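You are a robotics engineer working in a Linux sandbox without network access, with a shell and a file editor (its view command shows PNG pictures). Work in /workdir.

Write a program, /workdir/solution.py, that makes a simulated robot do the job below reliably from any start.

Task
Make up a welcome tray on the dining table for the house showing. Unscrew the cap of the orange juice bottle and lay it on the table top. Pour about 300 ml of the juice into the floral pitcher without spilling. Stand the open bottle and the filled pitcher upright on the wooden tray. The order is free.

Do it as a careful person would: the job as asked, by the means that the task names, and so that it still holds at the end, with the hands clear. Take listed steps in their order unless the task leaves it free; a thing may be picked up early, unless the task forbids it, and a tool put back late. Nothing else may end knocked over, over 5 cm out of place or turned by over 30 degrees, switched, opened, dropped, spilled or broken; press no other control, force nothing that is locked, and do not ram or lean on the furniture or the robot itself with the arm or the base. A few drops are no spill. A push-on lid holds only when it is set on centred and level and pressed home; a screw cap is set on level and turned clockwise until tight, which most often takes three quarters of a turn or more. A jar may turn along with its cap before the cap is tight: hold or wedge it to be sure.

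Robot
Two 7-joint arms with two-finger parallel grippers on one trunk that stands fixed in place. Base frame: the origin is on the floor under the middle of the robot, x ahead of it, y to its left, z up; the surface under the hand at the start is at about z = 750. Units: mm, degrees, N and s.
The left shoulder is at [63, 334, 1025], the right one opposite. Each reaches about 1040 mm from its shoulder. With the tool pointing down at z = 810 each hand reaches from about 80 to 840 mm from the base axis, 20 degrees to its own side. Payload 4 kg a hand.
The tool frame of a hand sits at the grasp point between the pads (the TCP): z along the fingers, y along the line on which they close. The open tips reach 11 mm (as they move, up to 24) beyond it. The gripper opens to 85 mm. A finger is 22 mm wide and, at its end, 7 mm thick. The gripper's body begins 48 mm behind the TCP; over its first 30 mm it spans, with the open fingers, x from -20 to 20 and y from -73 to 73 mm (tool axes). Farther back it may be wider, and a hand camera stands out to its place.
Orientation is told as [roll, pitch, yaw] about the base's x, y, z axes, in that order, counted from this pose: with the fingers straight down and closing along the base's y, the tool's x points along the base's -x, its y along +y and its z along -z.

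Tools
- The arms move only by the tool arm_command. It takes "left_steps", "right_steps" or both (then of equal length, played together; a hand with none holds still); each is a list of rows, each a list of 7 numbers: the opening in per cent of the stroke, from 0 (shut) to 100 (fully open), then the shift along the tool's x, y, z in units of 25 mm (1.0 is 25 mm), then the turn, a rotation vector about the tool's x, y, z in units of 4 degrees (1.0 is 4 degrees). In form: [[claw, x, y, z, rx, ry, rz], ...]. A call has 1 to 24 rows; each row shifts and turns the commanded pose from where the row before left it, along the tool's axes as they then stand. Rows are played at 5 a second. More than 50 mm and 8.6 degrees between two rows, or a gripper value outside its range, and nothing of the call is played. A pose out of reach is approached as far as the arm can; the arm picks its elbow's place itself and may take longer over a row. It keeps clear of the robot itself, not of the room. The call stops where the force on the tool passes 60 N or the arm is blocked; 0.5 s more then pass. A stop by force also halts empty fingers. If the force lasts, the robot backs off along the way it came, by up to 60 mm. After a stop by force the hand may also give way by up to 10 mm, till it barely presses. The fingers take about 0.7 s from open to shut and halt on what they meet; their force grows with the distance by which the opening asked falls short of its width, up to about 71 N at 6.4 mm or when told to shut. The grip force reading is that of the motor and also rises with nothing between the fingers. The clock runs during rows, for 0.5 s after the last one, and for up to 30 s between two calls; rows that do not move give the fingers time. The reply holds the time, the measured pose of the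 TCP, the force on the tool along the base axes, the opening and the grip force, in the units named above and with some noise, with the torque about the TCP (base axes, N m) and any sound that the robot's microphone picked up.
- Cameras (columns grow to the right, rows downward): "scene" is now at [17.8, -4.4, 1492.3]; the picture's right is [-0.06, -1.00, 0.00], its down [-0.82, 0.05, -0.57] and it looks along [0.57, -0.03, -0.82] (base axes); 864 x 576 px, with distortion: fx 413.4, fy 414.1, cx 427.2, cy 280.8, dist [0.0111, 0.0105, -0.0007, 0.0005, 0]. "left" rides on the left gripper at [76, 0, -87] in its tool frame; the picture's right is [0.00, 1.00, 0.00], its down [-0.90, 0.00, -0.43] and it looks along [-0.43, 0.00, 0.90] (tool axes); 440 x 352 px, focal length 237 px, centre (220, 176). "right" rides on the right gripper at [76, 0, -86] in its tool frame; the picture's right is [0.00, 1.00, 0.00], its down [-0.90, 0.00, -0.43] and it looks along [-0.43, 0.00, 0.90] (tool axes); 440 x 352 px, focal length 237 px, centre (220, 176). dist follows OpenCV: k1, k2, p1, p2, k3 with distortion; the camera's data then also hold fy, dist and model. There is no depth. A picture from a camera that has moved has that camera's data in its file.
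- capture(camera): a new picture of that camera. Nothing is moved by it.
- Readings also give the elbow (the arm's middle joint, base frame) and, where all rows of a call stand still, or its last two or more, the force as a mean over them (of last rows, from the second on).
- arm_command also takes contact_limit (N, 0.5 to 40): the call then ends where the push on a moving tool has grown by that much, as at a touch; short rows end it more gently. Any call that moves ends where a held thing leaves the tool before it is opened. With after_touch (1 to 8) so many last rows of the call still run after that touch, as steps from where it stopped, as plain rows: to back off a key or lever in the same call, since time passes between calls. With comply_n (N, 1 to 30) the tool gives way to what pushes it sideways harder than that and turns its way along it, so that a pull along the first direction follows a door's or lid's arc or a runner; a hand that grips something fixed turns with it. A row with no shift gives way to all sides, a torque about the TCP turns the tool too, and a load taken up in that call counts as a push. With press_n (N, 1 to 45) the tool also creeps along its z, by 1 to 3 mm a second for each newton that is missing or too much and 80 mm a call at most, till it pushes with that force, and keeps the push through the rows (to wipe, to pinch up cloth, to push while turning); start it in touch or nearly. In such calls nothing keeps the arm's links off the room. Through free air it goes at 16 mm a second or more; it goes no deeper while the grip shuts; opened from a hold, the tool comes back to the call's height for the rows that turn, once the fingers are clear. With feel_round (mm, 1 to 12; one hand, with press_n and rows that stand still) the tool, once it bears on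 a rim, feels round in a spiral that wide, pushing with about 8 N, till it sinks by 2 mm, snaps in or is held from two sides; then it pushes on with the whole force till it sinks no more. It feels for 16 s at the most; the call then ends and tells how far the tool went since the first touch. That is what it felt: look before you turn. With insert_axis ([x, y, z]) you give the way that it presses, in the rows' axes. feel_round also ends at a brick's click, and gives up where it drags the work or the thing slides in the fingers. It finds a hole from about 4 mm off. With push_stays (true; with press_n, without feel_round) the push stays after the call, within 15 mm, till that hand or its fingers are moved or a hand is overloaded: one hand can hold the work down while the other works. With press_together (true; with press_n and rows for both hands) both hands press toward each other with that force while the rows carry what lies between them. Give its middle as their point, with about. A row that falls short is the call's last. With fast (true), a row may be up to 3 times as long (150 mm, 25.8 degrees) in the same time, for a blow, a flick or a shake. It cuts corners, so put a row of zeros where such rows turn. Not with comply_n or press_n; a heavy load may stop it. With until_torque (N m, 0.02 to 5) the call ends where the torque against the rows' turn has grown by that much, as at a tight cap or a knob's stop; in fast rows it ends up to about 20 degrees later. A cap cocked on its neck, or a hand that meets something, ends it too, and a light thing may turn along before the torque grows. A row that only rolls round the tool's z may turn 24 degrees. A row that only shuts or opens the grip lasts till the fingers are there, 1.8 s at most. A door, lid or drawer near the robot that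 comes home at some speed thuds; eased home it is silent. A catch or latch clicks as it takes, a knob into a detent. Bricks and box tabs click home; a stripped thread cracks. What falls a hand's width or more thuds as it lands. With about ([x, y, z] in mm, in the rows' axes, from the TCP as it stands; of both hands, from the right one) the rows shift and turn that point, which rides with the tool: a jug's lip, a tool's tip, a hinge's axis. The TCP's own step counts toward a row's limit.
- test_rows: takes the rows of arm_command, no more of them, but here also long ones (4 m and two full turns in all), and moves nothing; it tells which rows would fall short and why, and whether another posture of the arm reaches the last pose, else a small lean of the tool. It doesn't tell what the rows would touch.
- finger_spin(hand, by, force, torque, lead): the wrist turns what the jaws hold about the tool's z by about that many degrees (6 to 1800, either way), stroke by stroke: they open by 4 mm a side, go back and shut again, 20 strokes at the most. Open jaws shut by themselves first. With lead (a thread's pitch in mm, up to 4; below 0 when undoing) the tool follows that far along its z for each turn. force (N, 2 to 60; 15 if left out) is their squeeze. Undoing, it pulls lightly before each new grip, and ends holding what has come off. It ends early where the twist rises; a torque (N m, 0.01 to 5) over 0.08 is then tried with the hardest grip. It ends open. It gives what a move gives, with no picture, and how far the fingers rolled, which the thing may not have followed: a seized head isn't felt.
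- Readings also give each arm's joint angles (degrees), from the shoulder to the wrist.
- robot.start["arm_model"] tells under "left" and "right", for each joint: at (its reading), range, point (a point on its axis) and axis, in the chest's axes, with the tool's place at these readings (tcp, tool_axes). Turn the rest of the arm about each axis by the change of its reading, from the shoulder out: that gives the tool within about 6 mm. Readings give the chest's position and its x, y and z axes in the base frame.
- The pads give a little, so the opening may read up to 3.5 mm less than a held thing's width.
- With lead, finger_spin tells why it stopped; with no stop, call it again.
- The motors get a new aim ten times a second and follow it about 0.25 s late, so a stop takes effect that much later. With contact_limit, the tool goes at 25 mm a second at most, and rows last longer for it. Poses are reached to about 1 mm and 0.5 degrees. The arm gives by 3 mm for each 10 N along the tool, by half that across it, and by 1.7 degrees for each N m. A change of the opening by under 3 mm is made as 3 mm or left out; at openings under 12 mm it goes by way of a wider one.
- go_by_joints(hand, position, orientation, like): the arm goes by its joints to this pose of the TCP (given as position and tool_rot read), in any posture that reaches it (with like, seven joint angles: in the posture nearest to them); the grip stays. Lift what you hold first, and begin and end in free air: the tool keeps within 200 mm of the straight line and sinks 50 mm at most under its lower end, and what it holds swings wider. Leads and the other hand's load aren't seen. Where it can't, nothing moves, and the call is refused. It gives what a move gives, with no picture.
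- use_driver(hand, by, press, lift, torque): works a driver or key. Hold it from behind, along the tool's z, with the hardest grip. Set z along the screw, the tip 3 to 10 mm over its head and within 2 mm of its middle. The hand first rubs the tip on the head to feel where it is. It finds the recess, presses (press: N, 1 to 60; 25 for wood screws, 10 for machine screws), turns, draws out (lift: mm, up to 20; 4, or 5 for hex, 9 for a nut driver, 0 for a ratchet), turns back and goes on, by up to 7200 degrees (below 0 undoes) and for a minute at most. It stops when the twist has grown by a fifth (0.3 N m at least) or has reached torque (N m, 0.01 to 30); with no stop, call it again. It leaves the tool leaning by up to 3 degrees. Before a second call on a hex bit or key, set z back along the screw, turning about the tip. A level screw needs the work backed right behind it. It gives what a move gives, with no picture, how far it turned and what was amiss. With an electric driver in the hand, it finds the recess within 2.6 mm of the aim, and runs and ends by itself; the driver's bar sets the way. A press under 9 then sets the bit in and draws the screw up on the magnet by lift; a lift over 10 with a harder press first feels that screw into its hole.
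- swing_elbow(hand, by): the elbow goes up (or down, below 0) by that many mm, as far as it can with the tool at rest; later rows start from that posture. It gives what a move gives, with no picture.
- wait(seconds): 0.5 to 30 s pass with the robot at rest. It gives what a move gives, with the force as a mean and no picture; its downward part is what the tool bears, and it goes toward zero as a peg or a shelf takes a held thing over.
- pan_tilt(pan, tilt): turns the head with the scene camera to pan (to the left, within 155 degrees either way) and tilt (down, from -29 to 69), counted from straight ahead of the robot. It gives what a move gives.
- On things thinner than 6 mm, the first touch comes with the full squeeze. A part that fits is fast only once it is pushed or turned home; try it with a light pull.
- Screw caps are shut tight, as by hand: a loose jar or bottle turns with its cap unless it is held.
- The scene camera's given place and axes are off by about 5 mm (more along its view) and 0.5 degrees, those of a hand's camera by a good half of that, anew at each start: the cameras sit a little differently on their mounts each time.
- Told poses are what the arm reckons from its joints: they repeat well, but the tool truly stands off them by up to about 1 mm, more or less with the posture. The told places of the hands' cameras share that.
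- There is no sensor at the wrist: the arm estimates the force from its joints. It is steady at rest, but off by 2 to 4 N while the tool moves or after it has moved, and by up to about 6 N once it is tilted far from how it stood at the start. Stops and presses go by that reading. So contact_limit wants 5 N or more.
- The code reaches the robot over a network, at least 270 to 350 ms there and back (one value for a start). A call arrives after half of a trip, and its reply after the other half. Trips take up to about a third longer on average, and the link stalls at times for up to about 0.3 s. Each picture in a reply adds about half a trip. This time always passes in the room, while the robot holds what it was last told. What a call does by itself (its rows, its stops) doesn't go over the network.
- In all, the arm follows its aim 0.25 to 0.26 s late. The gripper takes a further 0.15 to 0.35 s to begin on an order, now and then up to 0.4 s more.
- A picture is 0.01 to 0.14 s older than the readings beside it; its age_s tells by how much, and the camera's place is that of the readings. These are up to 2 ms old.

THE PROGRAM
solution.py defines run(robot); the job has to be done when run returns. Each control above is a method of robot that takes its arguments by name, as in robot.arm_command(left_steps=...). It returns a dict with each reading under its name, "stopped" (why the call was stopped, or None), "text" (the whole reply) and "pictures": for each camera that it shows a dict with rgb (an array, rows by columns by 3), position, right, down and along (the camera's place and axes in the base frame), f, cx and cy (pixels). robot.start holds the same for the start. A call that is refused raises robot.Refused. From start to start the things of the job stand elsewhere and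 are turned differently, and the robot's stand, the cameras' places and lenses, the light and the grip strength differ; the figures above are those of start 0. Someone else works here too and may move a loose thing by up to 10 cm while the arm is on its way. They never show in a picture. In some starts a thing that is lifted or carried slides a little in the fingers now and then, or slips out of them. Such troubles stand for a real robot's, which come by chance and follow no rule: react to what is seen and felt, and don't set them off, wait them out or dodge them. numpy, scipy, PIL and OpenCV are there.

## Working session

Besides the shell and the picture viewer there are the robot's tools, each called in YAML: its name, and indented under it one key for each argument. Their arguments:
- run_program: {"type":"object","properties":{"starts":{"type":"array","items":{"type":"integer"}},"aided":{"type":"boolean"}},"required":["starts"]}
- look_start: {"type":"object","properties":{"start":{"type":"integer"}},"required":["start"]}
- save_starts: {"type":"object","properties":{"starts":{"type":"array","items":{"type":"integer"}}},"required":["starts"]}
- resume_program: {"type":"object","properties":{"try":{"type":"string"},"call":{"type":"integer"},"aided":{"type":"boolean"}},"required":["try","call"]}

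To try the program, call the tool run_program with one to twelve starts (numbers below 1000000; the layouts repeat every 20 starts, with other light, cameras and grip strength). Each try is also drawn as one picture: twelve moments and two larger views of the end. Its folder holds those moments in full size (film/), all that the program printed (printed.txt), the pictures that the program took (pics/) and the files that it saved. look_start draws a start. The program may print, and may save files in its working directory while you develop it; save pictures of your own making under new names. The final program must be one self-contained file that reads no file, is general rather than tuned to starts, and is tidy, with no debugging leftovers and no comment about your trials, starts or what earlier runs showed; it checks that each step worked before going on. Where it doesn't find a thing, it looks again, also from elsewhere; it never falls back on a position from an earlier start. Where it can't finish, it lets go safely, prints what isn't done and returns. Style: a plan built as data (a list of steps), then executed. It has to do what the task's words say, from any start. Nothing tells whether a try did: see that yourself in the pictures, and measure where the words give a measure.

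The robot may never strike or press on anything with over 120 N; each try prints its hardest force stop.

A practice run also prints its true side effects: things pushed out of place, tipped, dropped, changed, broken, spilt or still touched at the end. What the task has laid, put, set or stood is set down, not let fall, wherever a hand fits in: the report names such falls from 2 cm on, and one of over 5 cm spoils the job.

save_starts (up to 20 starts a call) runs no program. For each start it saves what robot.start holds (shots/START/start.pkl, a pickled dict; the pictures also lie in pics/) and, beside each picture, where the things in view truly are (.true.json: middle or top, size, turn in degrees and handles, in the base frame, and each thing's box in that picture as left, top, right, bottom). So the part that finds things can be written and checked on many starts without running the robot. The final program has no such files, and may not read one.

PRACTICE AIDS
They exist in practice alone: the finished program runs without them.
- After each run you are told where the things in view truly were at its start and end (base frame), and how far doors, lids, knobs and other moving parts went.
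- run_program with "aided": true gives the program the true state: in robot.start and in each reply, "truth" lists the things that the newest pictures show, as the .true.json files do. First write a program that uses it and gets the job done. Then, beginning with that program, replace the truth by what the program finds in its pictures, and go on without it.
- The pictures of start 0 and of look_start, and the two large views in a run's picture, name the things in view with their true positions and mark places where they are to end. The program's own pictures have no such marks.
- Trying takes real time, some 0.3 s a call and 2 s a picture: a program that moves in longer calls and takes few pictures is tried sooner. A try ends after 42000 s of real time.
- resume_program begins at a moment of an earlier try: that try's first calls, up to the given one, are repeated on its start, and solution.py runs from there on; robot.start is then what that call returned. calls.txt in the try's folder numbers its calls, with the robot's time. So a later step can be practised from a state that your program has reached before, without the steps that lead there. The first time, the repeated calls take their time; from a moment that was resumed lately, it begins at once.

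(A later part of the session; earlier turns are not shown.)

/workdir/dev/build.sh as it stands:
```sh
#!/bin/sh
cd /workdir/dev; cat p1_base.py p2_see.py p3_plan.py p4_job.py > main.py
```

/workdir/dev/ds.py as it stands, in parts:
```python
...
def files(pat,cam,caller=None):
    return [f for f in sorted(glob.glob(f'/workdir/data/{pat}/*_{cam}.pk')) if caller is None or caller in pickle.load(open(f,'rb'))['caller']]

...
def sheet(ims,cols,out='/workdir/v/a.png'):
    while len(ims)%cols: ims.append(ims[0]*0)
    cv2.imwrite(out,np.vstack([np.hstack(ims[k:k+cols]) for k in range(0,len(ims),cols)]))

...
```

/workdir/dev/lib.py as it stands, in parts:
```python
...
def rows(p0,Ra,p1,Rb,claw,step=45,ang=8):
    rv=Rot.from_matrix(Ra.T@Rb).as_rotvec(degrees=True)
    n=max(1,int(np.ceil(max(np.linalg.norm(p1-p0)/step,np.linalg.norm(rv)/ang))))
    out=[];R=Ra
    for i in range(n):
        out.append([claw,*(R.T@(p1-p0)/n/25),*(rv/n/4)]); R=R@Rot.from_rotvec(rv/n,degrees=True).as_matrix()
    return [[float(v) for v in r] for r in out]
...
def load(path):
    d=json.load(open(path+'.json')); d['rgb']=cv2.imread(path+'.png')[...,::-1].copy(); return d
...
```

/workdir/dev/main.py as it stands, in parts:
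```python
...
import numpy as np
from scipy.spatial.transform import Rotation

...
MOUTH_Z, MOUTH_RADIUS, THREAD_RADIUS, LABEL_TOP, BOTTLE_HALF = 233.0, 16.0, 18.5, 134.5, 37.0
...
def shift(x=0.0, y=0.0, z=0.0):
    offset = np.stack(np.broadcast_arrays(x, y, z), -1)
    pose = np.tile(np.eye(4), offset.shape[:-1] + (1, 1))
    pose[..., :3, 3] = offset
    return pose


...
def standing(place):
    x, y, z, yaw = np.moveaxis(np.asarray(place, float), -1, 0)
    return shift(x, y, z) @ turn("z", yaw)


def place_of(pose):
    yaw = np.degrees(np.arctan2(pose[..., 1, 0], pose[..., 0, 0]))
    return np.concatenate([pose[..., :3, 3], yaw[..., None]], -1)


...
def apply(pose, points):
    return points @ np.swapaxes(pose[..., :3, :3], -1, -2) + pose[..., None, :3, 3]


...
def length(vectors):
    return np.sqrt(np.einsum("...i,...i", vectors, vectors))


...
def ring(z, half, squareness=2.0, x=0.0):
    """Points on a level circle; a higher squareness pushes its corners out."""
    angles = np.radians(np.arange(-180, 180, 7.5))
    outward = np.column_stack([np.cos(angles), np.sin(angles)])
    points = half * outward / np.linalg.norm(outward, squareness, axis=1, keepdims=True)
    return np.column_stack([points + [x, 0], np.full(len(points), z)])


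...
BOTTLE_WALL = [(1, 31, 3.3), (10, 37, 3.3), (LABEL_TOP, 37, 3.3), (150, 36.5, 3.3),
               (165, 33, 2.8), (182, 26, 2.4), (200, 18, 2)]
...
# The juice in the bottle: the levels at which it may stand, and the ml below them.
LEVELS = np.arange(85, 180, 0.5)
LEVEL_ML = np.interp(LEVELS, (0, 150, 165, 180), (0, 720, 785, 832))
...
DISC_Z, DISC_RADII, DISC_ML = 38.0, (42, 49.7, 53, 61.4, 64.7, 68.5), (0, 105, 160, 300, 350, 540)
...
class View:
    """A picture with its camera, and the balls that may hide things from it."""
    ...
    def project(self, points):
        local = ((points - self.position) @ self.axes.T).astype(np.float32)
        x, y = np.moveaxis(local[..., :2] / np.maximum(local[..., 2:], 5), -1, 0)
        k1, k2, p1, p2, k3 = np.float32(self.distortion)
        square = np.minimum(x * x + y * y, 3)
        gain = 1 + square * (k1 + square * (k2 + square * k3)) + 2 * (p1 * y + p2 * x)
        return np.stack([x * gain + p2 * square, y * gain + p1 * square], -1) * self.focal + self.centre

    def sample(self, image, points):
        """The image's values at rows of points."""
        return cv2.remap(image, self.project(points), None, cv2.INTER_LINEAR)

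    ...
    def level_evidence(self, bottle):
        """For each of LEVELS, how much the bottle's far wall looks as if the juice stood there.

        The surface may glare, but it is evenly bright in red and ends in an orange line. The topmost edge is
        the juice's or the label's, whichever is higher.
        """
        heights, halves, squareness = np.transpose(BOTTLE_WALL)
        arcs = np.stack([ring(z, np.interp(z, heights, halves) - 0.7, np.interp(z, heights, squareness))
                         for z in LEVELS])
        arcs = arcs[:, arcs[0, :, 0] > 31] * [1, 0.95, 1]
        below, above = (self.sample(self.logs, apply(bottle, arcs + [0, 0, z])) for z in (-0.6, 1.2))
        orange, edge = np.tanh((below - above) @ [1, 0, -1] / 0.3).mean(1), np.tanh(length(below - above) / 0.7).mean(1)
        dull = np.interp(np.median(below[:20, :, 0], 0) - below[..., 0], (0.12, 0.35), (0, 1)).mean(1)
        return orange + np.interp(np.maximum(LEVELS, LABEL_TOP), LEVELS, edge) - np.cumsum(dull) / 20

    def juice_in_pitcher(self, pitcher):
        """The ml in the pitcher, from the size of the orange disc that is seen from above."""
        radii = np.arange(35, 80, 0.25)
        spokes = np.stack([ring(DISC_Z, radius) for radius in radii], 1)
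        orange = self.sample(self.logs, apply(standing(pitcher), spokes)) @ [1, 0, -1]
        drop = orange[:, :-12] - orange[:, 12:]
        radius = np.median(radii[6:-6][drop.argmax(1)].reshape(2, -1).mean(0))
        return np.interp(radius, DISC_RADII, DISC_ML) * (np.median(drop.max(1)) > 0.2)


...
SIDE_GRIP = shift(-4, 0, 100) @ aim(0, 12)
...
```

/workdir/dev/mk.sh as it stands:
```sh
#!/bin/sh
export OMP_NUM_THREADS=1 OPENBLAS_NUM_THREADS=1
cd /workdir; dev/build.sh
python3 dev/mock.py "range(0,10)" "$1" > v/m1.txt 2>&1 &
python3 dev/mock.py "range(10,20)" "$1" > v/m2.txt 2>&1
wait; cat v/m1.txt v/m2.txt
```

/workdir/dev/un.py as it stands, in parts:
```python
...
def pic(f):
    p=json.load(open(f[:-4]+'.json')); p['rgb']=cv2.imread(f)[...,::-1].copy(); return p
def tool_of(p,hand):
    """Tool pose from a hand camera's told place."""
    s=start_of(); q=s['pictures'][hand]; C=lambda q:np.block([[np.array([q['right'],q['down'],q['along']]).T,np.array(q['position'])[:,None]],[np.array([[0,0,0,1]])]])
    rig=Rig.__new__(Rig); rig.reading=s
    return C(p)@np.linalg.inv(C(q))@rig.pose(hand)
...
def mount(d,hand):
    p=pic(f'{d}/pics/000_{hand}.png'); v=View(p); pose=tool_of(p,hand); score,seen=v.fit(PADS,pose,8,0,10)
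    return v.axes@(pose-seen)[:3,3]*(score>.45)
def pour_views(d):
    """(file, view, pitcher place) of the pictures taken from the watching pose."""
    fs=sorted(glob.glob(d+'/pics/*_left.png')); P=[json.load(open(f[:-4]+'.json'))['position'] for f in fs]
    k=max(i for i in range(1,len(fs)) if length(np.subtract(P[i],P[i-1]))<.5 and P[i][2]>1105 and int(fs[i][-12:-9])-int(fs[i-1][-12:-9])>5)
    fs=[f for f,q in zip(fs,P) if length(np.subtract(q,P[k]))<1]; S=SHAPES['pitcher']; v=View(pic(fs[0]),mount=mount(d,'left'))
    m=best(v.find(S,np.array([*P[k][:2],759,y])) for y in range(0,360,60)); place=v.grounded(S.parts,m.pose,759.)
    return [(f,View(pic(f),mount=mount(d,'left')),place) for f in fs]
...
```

View /workdir/v/a.png

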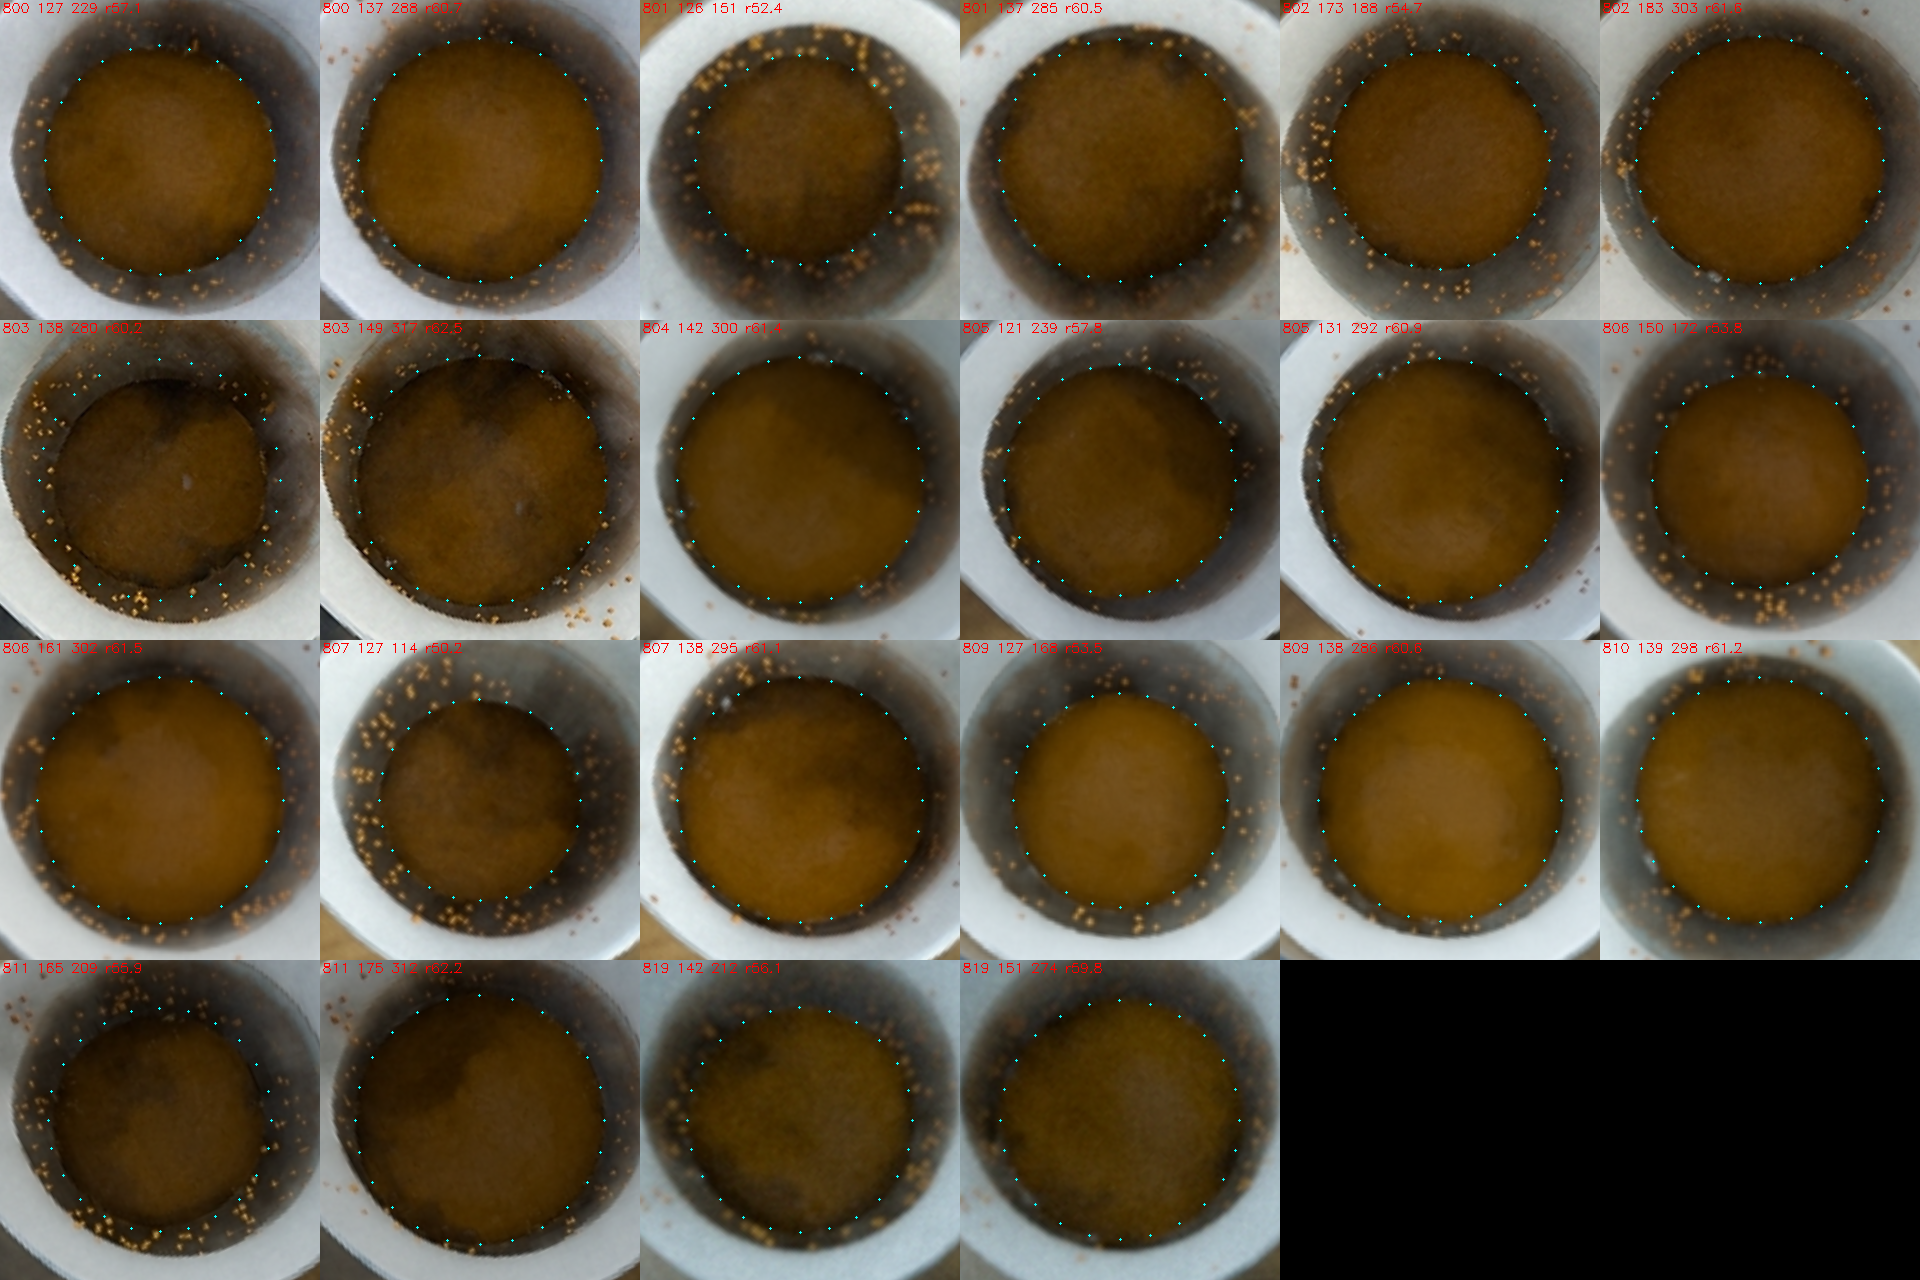

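```bash
cd /workdir/dev; cat > t33.py <<'E'
from un import *
def level_view(d):
    fs=sorted(glob.glob(d+'/pics/*_right.png'))[1:]
    prev=None
    for f in fs:
        p=pic(f); T=tool_of(p,'right')
        if prev is not None and abs(T[2,2]+np.sin(np.radians(12)))<.05 and 60<length((T-prev)[:3,3])<76 and abs(T[2,3]-850)<12 and abs(T[2,3]-850)%9<3 or (prev is not None and abs(T[2,2]+.208)<.05 and 60<length((T-prev)[:3,3])<76 and abs(T[2,3]-850)<3):
            B=place_of(T@np.linalg.inv(SIDE_GRIP)); B[2]=750
            return f,View(p,mount=mount(d,'right')),standing(B)
        prev=T
if __name__=='__main__':
  ims=[]
  for d in sorted(glob.glob('/workdir/keep/r1[789]/*')):
    f,v,B=level_view(d); e=v.level_evidence(B); rows=re.findall(r'(\d+) ml are seen.*?(-?\d+) of (\d+)',open(d+'/printed.txt').read())
    def top(e):
        L=LEVELS[e.argmax()]; far=np.abs(LEVELS-L)>6; return f'{LEVEL_ML[e.argmax()]:.0f} {e.max():.2f} next {LEVEL_ML[far][e[far].argmax()]:.0f} by {e.max()-e[far].max():.2f}'
    print(d[-3:],f[-13:-10],top(e),'| fused',top(e-np.minimum(((LEVEL_ML-430-int(rows[0][0]))/50)**2,.9)),rows)
    if d[-3:] in sys.argv[1:]:
        im=cv2.resize(cv2.imread(f),None,fx=2,fy=2,interpolation=cv2.INTER_CUBIC)
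        for z in (100,134.5,152):
            for q in v.project(apply(B,ring(z,36.3,3.3)[20:29])): cv2.circle(im,(int(2*q[0]+1),int(2*q[1]+1)),1,(255,0,0),-1)
        ims.append(im)
  sheet(ims,2)
E
python3 t33.py 804 810 717 712
```

```text
712 059 710 1.47 next 648 by 1.02 | fused 710 1.26 next 648 by 1.72 [('303', '276', '706'), ('328', '300', '708')]
713 059 667 1.08 next 473 by 0.68 | fused 665 0.97 next 634 by 0.81 [('220', '230', '660'), ('301', '300', '660')]
704 058 602 1.48 next 461 by 0.71 | fused 600 1.45 next 461 by 1.57 [('162', '165', '595'), ('311', '300', '595')]
708 084 750 1.72 next 487 by 1.69 | fused 750 1.40 next 720 by 1.39 [('292', '271', '701'), ('323', '300', '701')]
709 081 619 1.06 next 655 by 0.50 | fused 619 0.72 next 581 by 0.76 [('160', '187', '617'), ('298', '300', '614')]
711 090 583 0.84 next 434 by 0.59 | fused 562 0.35 next 530 by 0.36 [('116', '108', '538'), ('321', '300', '538')]
714 088 710 0.79 next 748 by 0.30 | fused 710 0.79 next 746 by 0.92 [('278', '278', '708'), ('315', '300', '708')]
715 056 631 1.10 next 574 by 0.79 | fused 631 0.99 next 600 by 0.78 [('185', '196', '626'), ('300', '300', '626')]
716 056 696 0.90 next 783 by 0.65 | fused 696 0.89 next 665 by 1.11 [('260', '264', '694'), ('320', '300', '694')]
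717 086 768 1.61 next 408 by 0.69 | fused 768 0.74 next 408 by 0.72 [('291', '288', '718')]
718 086 638 1.16 next 701 by 0.61 | fused 636 0.35 next 602 by 0.01 [('163', '158', '588'), ('306', '300', '588')]
719 086 586 0.88 next 408 by 0.75 | fused 586 0.83 next 554 by 1.17 [('145', '146', '576'), ('304', '300', '576')]
800 060 665 0.96 next 540 by 0.48 | fused 665 0.95 next 634 by 0.89 [('230', '232', '662'), ('288', '300', '662')]
801 059 578 0.78 next 528 by 0.65 | fused 578 0.77 next 547 by 1.40 [('151', '144', '574'), ('286', '300', '574')]
802 086 667 1.55 next 636 by 0.81 | fused 667 0.65 next 636 by 0.04 [('188', '189', '619'), ('303', '300', '619')]
803 086 610 0.86 next 408 by 0.48 | fused 610 -0.04 next 408 by 0.48 [('271', '163', '593'), ('315', '300', '593')]
804 056 420 0.94 next 737 by 0.22 | fused 737 0.69 next 420 by 0.64 [('298', '-20', '410')]
805 058 677 1.38 next 523 by 1.25 | fused 677 1.38 next 646 by 1.72 [('245', '240', '670'), ('300', '300', '670')]
806 097 658 1.21 next 708 by 0.87 | fused 658 0.31 next 600 by 0.09 [('172', '175', '605'), ('300', '300', '605')]
807 057 564 0.86 next 485 by 0.45 | fused 562 0.81 next 530 by 1.02 [('121', '132', '562'), ('301', '300', '559')]
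809 074 610 1.32 next 511 by 0.76 | fused 610 1.26 next 566 by 1.35 [('168', '177', '607'), ('287', '300', '607')]
810 082 456 0.97 next 750 by 0.04 | fused 750 0.73 next 456 by 0.66 [('298', '21', '451')]
811 110 631 1.13 next 600 by 0.72 | fused 631 1.10 next 600 by 1.33 [('210', '151', '581'), ('315', '300', '581')]
819 085 696 1.23 next 636 by 1.20 | fused 696 0.33 next 641 by 0.30 [('212', '220', '650'), ('274', '300', '650')]
```

View /workdir/v/a.png

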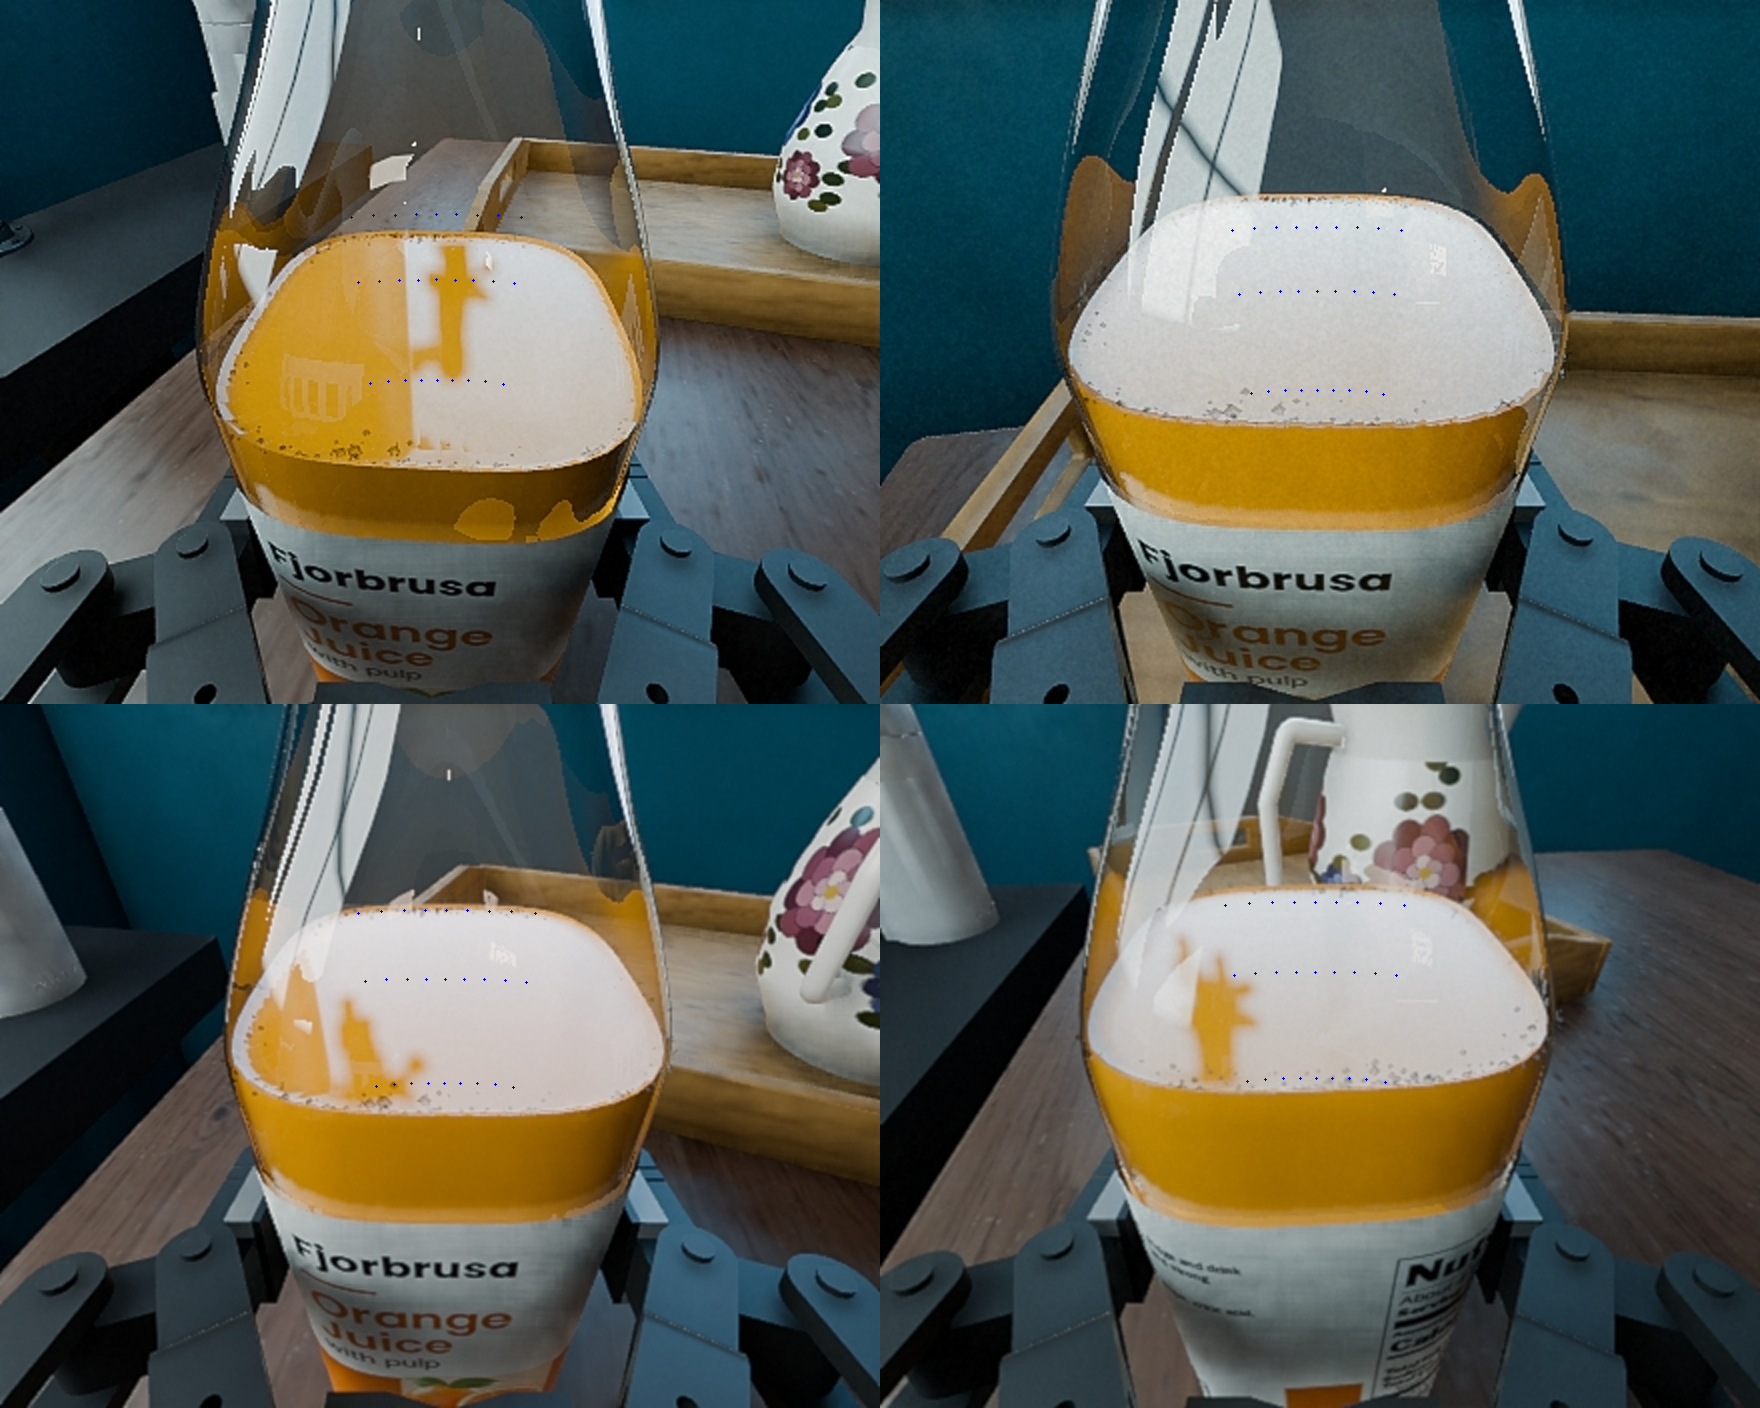

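```bash
cd /workdir/dev; cat > t34.py <<'E'
"""Builds small datasets of the level and disc pictures."""
from t33 import *
D=[];L=[]
for d in sorted(glob.glob('/workdir/keep/r1[789]/*')):
    rows=[list(map(int,r)) for r in re.findall(r'(\d+) ml are seen.*?(-?\d+) of (\d+)',open(d+'/printed.txt').read())]
    due=[0]+[r[1] if r[2]>500 else 305 for r in rows]
    if '019' not in d and len(due)>2: due[2]+=10
    for i,(f,v,pl) in enumerate(pour_views(d)): D.append((d[-3:]+'_'+f[-12:-9],pic(f),mount(d,'left'),pl,due[(i+1)//2]))
    f,v,B=level_view(d); p=pic(f); B[2,3]=750+9*(tool_of(p,'right')[2,3]>855)
    L.append((d[-3:],p,mount(d,'right'),B,rows[0][2] if rows[0][2]>500 else 742))
for f in files('*','left'):
    m=pickle.load(open(f,'rb'))
    if 'pitcher' not in m: continue
    if '/014_' in f: m=load(f); D.append((f[14:-8],m['picture'],m['rig'].mounts['left'],m['pitcher'],306))
    if '/015_' in f or '/013_' in f: m=load(f); D.append((f[14:-8],m['picture'],m['rig'].mounts['left'],m['pitcher'],0))
for f in files('*','right'):
    m=pickle.load(open(f,'rb'))
    if 'bottle' not in m: continue
    try: m=load(f)
    except Exception as e: print(f,e); continue
    B=m['bottle'] if np.ndim(m['bottle'])==2 else standing(m['bottle'])
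    L.append((f[14:-9],m['picture'],m['rig'].mounts['right'],B,LEVEL_ML[m['view'].level_evidence(B).argmax()]))
pickle.dump((D,L),open('/workdir/data/dose.pk','wb')); print(len(D),sum(x[-1]>0 for x in D),len(L),np.sort([x[-1] for x in L]).round())
E
python3 t34.py
```

```text
Traceback (most recent call last):
  File "/workdir/dev/t34.py", line 8, in <module>
    for i,(f,v,pl) in enumerate(pour_views(d)): D.append((d[-3:]+'_'+f[-12:-9],pic(f),mount(d,'left'),pl,due[(i+1)//2]))
                                ~~~~~~~~~~^^^
  File "/workdir/dev/un.py", line 20, in pour_views
    k=max(i for i in range(1,len(fs)) if length(np.subtract(P[i],P[i-1]))<.5 and P[i][2]>1105 and int(fs[i][-12:-9])-int(fs[i-1][-12:-9])>5)
ValueError: max() iterable argument is empty
```

```bash
cd /workdir/dev; sed -i 's/P\[i-1\]))<.5 and P\[i\]\[2\]>1105/P[i-1]))<2 and P[i][2]>1100/; s/P\[k\]))<1\]/P[k]))<2.5]/' un.py; python3 t34.py
```

```text
138 79 84 [530. 535. 538. 545. 554. 562. 564. 566. 569. 571. 574. 576. 576. 581. 581. 586. 586. 588. 588. 593. 595. 598. 598. 605. 607. 614. 614. 617. 617. 619. 619. 622. 622. 624. 626. 629. 631.
 634. 636. 636. 636. 638. 638. 641. 650. 650. 660. 662. 665. 667. 670. 670. 672. 674. 677. 677. 677. 679. 682. 694. 694. 701. 701. 701. 706. 706. 706. 708. 708. 710. 710. 713. 715. 718.
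 718. 722. 733. 737. 737. 742. 742. 742. 742. 746.]
```

```bash
cd /workdir/dev; cat > t35.py <<'E'
from ds import *
D,L=pickle.load(open('/workdir/data/dose.pk','rb')); del D
heights, halves, squareness = np.transpose(BOTTLE_WALL)
R = np.stack([ring(z, np.interp(z, heights, halves) - 0.7, np.interp(z, heights, squareness)) for z in LEVELS])
arcs = R[:, R[0, :, 0] > 31] * [1, 0.95, 1]
F=[]
for n,p,mt,B,t in L:
    v=View(p,mount=mt); s=lambda a,z:v.sample(v.logs,apply(B,a+[0,0,z]))
    below,above=s(arcs,-.6),s(arcs,1.2)
    orange, edge = np.tanh((below - above) @ [1, 0, -1] / 0.3).mean(1), np.tanh(length(below - above) / 0.7).mean(1)
    dull = np.interp(np.median(below[:20, :, 0], 0) - below[..., 0], (0.12, 0.35), (0, 1)).mean(1)
    na=arcs*[-1,1,1]; nb,nab=s(na,-.8),s(na,.8)
    near=np.tanh(length(nb-nab)/.5).mean(1)
    F.append((n,t,orange,edge,dull,near))
def test(name,fn,show=4):
    M_=[]
    for n,t,*f in F:
        e=fn(*f); ok=np.abs(LEVEL_ML-t)<14; far=np.abs(LEVEL_ML-t)>28; M_.append((round(float(e[ok].max()-e[far].max()),2),n[-3:],int(t),int(LEVEL_ML[far][e[far].argmax()])))
    M_.sort(); print(name,'q10/50',np.quantile([m[0] for m in M_],[.1,.5]).round(2).tolist(),M_[:show])
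top=lambda e:np.interp(np.maximum(LEVELS,LABEL_TOP),LEVELS,e)
from scipy.ndimage import maximum_filter1d as mf
if __name__=='__main__':
  for w in (1,1.5,2):
    for k in (20,10): test(f'w{w} d{k}',lambda o,e,d,n:o+w*top(e)-np.cumsum(d)/k)
  for w in (1,1.5,2):
    test(f'mf w{w}',lambda o,e,d,n:o+w*top(mf(e,5))-np.cumsum(d)/15)
  for w in (.3,.6):
    test(f'near {w}',lambda o,e,d,n:o+1.5*top(mf(e,5))+w*top(mf(n,5))-np.cumsum(d)/15)
E
python3 t35.py
```

```text
w1 d20 q10/50 [0.45, 0.73] [(-0.22, '804', 742, 420), (-0.04, '810', 742, 456), (0.17, '803', 593, 408), (0.27, '069', 633, 420)]
w1 d10 q10/50 [0.44, 0.72] [(-0.22, '804', 742, 420), (-0.04, '810', 742, 456), (0.13, '803', 593, 408), (0.21, '043', 530, 501)]
w1.5 d20 q10/50 [0.39, 0.74] [(0.09, '810', 742, 456), (0.11, '718', 588, 657), (0.13, '804', 742, 420), (0.17, '803', 593, 408)]
w1.5 d10 q10/50 [0.42, 0.74] [(0.09, '810', 742, 456), (0.13, '803', 593, 408), (0.13, '804', 742, 420), (0.21, '043', 530, 501)]
w2 d20 q10/50 [0.39, 0.75] [(-0.22, '718', 588, 657), (0.07, '067', 585, 652), (0.1, '709', 617, 652), (0.17, '803', 593, 408)]
w2 d10 q10/50 [0.39, 0.79] [(0.07, '718', 588, 655), (0.13, '803', 593, 408), (0.21, '043', 530, 501), (0.23, '810', 742, 456)]
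mf w1 q10/50 [0.44, 0.75] [(-0.08, '804', 742, 420), (0.06, '810', 742, 456), (0.16, '803', 593, 408), (0.27, '069', 633, 420)]
mf w1.5 q10/50 [0.47, 0.79] [(0.16, '803', 593, 408), (0.27, '069', 633, 420), (0.31, '804', 742, 420), (0.32, '043', 530, 501)]
mf w2 q10/50 [0.5, 0.79] [(0.16, '803', 593, 408), (0.27, '069', 633, 420), (0.32, '043', 530, 501), (0.42, '044', 568, 484)]
near 0.3 q10/50 [0.51, 0.79] [(0.16, '803', 593, 408), (0.27, '069', 633, 420), (0.32, '043', 530, 501), (0.42, '044', 568, 484)]
near 0.6 q10/50 [0.51, 0.8] [(0.16, '803', 593, 408), (0.27, '069', 633, 420), (0.32, '043', 530, 501), (0.42, '044', 568, 484)]
```

```bash
cd /workdir/dev; cat > t36.py <<'E'
from ds import *
from scipy.ndimage import median_filter
D,L=pickle.load(open('/workdir/data/dose.pk','rb')); del L
radii=np.arange(35,80,.25); spokes=np.stack([ring(DISC_Z,r) for r in radii],1)
S=[]
for n,p,mt,pl,due in D:
    v=View(p,mount=mt); S.append((n,due,v.sample(v.logs,apply(standing(pl),spokes))))
def test(name,fn):
    R=np.array([fn(s) for n,due,s in S]); due=np.array([s[1] for s in S]); ml=np.interp(R[:,0],DISC_RADII,DISC_ML); w=due>0; e=(ml-due)[w]; k=np.argsort(-np.abs(e-np.median(e)))[:4]
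    print(f'{name:16s} bias lo {e[due[w]<200].mean():.0f} mid {e[(due[w]>=200)&(due[w]<280)].mean():.0f} hi {e[due[w]>=280].mean():.0f} sd {e.std():.1f} worst',[(np.array([s[0] for s in S])[w][i][-7:],int(e[i])) for i in k],f'strength wet>{R[w,1].min():.2f} dry<{R[~w,1].max():.2f}')
def colour(s,kind):
    lin=np.exp(s)-15
    if kind=='log': return s@[1,0,-1]
    if kind=='blue': return -s[...,2]
    if kind=='mix': return s@[.5,0,-1]
    if kind=='sat': return (lin[...,0]-lin[...,2])/(lin[...,0]+lin[...,2]+6)
def old(s,kind='log',g=12):
    o=colour(s,kind); drop=o[:,:-g]-o[:,g:]; return np.median(radii[g//2:-g//2][drop.argmax(1)].reshape(2,-1).mean(0)),np.median(drop.max(1))
ang=np.radians(np.arange(-180,180,7.5))
def circ(s,kind='log',g=12,stat='tanh',sc=.3):
    o=colour(s,kind); drop=o[:,:-g]-o[:,g:]; r=radii[g//2:-g//2]; idx=np.arange(16,len(r)-16); best_=(-9,0)
    for dx in range(-3,4):
        for dy in range(-3,4):
            sh=np.round(4*(dx*np.cos(ang)+dy*np.sin(ang))).astype(int).clip(-16,16); d=np.take_along_axis(drop,idx[None]+sh[:,None],1)
            t=np.median(d,0) if stat=='med' else np.tanh(d/sc).mean(0); best_=max(best_,(t.max(),r[idx[t.argmax()]]))
    return best_[::-1]
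if __name__=='__main__':
  for k in ('log','sat','mix'):
    for g in (12,8): test(f'old {k} {g}',lambda s:old(s,k,g))
  for k in ('log','sat','mix','blue'):
    for g in (12,8): test(f'circ {k} {g}',lambda s:circ(s,k,g))
E
python3 t36.py
```

```text
old log 12       bias lo 6 mid 2 hi -4 sd 20.7 worst [('803_138', 116), ('803_140', 69), ('811_165', 57), ('711_142', 28)] strength wet>0.38 dry<0.03
old log 8        bias lo 7 mid 2 hi -4 sd 20.6 worst [('803_138', 114), ('803_140', 73), ('811_165', 57), ('405/092', -32)] strength wet>0.27 dry<0.03
old sat 12       bias lo 11 mid 5 hi 2 sd 22.3 worst [('803_138', 141), ('803_140', 114), ('708_143', 33), ('708_144', 31)] strength wet>0.26 dry<0.02
old sat 8        bias lo 10 mid 6 hi 2 sd 20.4 worst [('803_138', 117), ('803_140', 110), ('708_143', 35), ('708_144', 31)] strength wet>0.18 dry<0.02
old mix 12       bias lo 52 mid 25 hi 8 sd 44.7 worst [('803_138', 152), ('803_140', 150), ('711_141', 134), ('711_142', 130)] strength wet>0.47 dry<0.22
old mix 8        bias lo 52 mid 25 hi 7 sd 43.4 worst [('803_140', 155), ('803_138', 148), ('711_141', 132), ('711_142', 128)] strength wet>0.33 dry<0.16
circ log 12      bias lo -8 mid -3 hi -6 sd 10.1 worst [('712_136', 18), ('709_136', -27), ('709_135', -27), ('708_152', 14)] strength wet>0.49 dry<0.06
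circ log 8       bias lo -8 mid -3 hi -5 sd 10.3 worst [('405/092', -33), ('811_175', 16), ('709_136', -27), ('709_135', -27)] strength wet>0.42 dry<0.04
circ sat 12      bias lo -4 mid 2 hi -0 sd 9.4 worst [('405/092', -21), ('708_144', 18), ('708_143', 18), ('708_152', 18)] strength wet>0.43 dry<0.04
circ sat 8       bias lo -4 mid 2 hi -0 sd 9.8 worst [('405/092', -25), ('708_143', 22), ('819_151', -23), ('709_136', -22)] strength wet>0.36 dry<0.03
circ mix 12      bias lo -5 mid -0 hi -2 sd 10.1 worst [('712_136', 21), ('709_136', -27), ('402/127', -25), ('708_152', 18)] strength wet>0.60 dry<0.40
circ mix 8       bias lo -6 mid -1 hi -2 sd 10.2 worst [('712_136', 21), ('709_136', -27), ('807_128', -26), ('708_152', 18)] strength wet>0.52 dry<0.31
circ blue 12     bias lo -5 mid 1 hi 1 sd 11.7 worst [('708_152', 29), ('807_138', 28), ('712_136', 25), ('811_175', 24)] strength wet>0.65 dry<0.60
circ blue 8      bias lo -5 mid 3 hi 1 sd 11.1 worst [('708_143', 38), ('807_138', 28), ('712_136', 21), ('819_151', -23)] strength wet>0.57 dry<0.48
```

```bash
cd /workdir; python3 - <<'E'
def sub(p,*pairs):
    s=open(p).read()
    for a,b in pairs:
        assert s.count(a)==1,(p,a,s.count(a))
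        s=s.replace(a,b)
    open(p,'w').write(s)
sub('dev/p1_base.py',('from scipy.spatial.transform','from scipy.ndimage import maximum_filter1d\nfrom scipy.spatial.transform'))
sub('dev/p2_see.py',('LEVELS = np.arange(85, 180, 0.5)','LEVELS = np.arange(90, 180, 0.5)'),
('''        orange, edge = np.tanh((below - above) @ [1, 0, -1] / 0.3).mean(1), np.tanh(length(below - above) / 0.7).mean(1)
''','''        orange = np.tanh((below - above) @ [1, 0, -1] / 0.3).mean(1)
        edge = maximum_filter1d(np.tanh(length(below - above) / 0.7).mean(1), 5)
'''),
('return orange + np.interp(np.maximum(LEVELS, LABEL_TOP), LEVELS, edge) - np.cumsum(dull) / 20','return orange + 2 * np.interp(np.maximum(LEVELS, LABEL_TOP), LEVELS, edge) - np.cumsum(dull) / 15'),
('''        radii = np.arange(35, 80, 0.25)
        spokes = np.stack([ring(DISC_Z, radius) for radius in radii], 1)
        orange = self.sample(self.logs, apply(standing(pitcher), spokes)) @ [1, 0, -1]
        drop = orange[:, :-12] - orange[:, 12:]
        radius = np.median(radii[6:-6][drop.argmax(1)].reshape(2, -1).mean(0))
        return np.interp(radius, DISC_RADII, DISC_ML) * (np.median(drop.max(1)) > 0.2)
''','''        radii, offsets = np.arange(38, 74, 0.25), np.arange(-3, 4)
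        centres = standing(pitcher) @ shift(*np.meshgrid(offsets, offsets)).reshape(-1, 4, 4)
        rings = np.stack([self.sample(self.logs, apply(centres, ring(DISC_Z, radius))) for radius in radii])
        red, _, blue = np.moveaxis(np.exp(rings) - 12, -1, 0)
        orange = (red - blue) / (red + blue)
        drop = np.tanh((orange[:-12] - orange[12:]) / 0.3).mean(2).max(1)
        return np.interp(radii[6:-6][drop.argmax()], DISC_RADII, DISC_ML) * (drop.max() > 0.15)
'''))
E
dev/build.sh; awk 'length>120 {print FILENAME":"FNR": "length}' dev/main.py; cd dev; python3 - <<'E'
from ds import *
import time
D,L=pickle.load(open('/workdir/data/dose.pk','rb'))
t=time.time(); R=np.array([(View(p,mount=mt).juice_in_pitcher(pl),due) for n,p,mt,pl,due in D]); w=R[:,1]>0; e=(R[:,0]-R[:,1])[w]
print('disc',(time.time()-t)/len(D),e.mean(),e.std(),e.min(),e.max(),'dry',R[~w,0].max())
last={}
for (n,*_),r in zip(D,R):
    if n[0] in '78': last[n[:3]]=round(r[0])
print(last, np.mean([v for k,v in last.items() if k[0]=='7']),np.mean([v for k,v in last.items() if k[0]=='8']))
out=[]
for n,p,mt,B,t in L:
    e=View(p,mount=mt).level_evidence(B); k=e.argmax(); far=np.abs(LEVEL_ML-LEVEL_ML[k])>28; out.append((LEVEL_ML[k]-t,e.max()-e[far].max(),t))
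out=np.array(out); hi=out[:,2]>650; print('level diff',out[:,0].min(),out[:,0].max(),out[hi,0].mean(),out[hi,0].std(),out[~hi,0].mean(),'margins',np.sort(out[:,1])[:8].round(2).tolist())
E
```

```text
disc 0.04379774003789045 -0.9829305715381604 9.454953729852015 -22.833333333333343 18.030303030303003 dry 0.0
{'712': 328, '713': 302, '704': 317, '708': 328, '709': 305, '711': 317, '714': 320, '715': 305, '716': 320, '717': 302, '718': 313, '719': 309, '800': 289, '801': 289, '802': 305, '803': 309, '804': 302, '805': 298, '806': 305, '807': 305, '809': 293, '810': 302, '811': 317, '819': 281} 313.8333333333333 299.5833333333333
level diff -2.5 16.600000000000023 1.6777777777777705 3.1074887336593084 1.6399999999999966 margins [0.32, 0.34, 0.41, 0.42, 0.42, 0.43, 0.48, 0.5]
```

```bash
cd /workdir; cat > dev/t37.py <<'E'
import cv2,numpy as np,glob,sys
ims=[]
for d in sorted(glob.glob(sys.argv[1])):
    f=sorted(glob.glob(d+'/pics/*_scene.png'))[-1]; im=cv2.imread(f)[130:450,110:600].copy()
    cv2.putText(im,d[-3:],(4,18),0,0.6,(0,255,255),2); ims.append(im)
while len(ims)%4: ims.append(ims[0]*0)
cv2.imwrite('v/b.png',np.vstack([np.hstack(ims[k:k+4]) for k in range(0,len(ims),4)]))
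E
python3 dev/t37.py "keep/r19/*"; cd dev; python3 - <<'E'
from ds import *
D,L=pickle.load(open('/workdir/data/dose.pk','rb'))
print([(n[-12:],int(t),int(x)) for n,p,mt,B,t in L if abs((x:=LEVEL_ML[View(p,mount=mt).level_evidence(B).argmax()])-t)>5.5])
E
cd ..; timeout 400 dev/mk.sh "[0,29,129]" > v/m.txt; grep -c Done v/m.txt; grep -c "Not done\|EXC" v/m.txt; grep -o "ml=[0-9]*" v/m.txt | sort | uniq -c
```

```text
[('713', 660, 669), ('704', 595, 602), ('708', 701, 708), ('717', 718, 726), ('718', 588, 595), ('719', 576, 585), ('803', 593, 609), ('805', 670, 679), ('806', 605, 612), ('810', 742, 748), ('811', 581, 588)]
60
0
     60 ml=300
```

View /workdir/v/b.png

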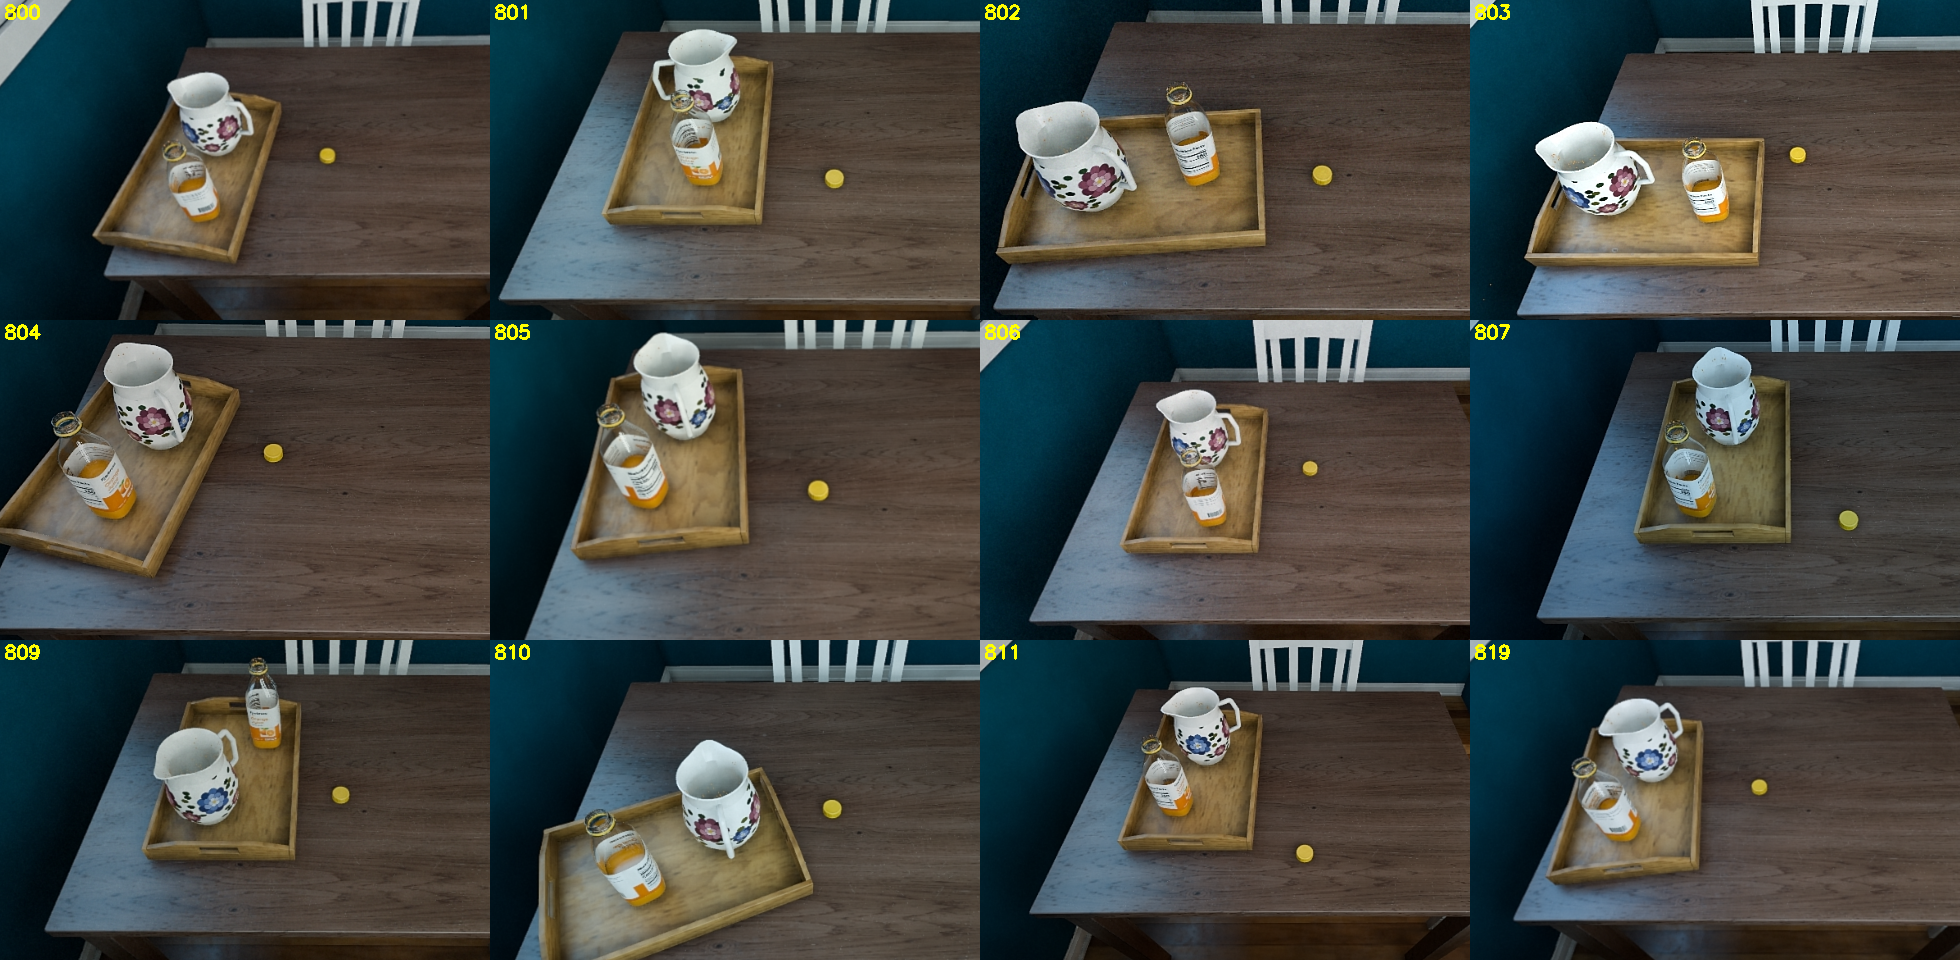

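```bash
cd /workdir; dev/build.sh; cp dev/main.py solution.py; cp solution.py keep/solution_v3.py; python3 -c "import solution"; md5sum solution.py; diff keep/solution_v2.py solution.py | wc -l
```

```text
22b6679a9b1caf58d362b72847b945a1  solution.py
30
```

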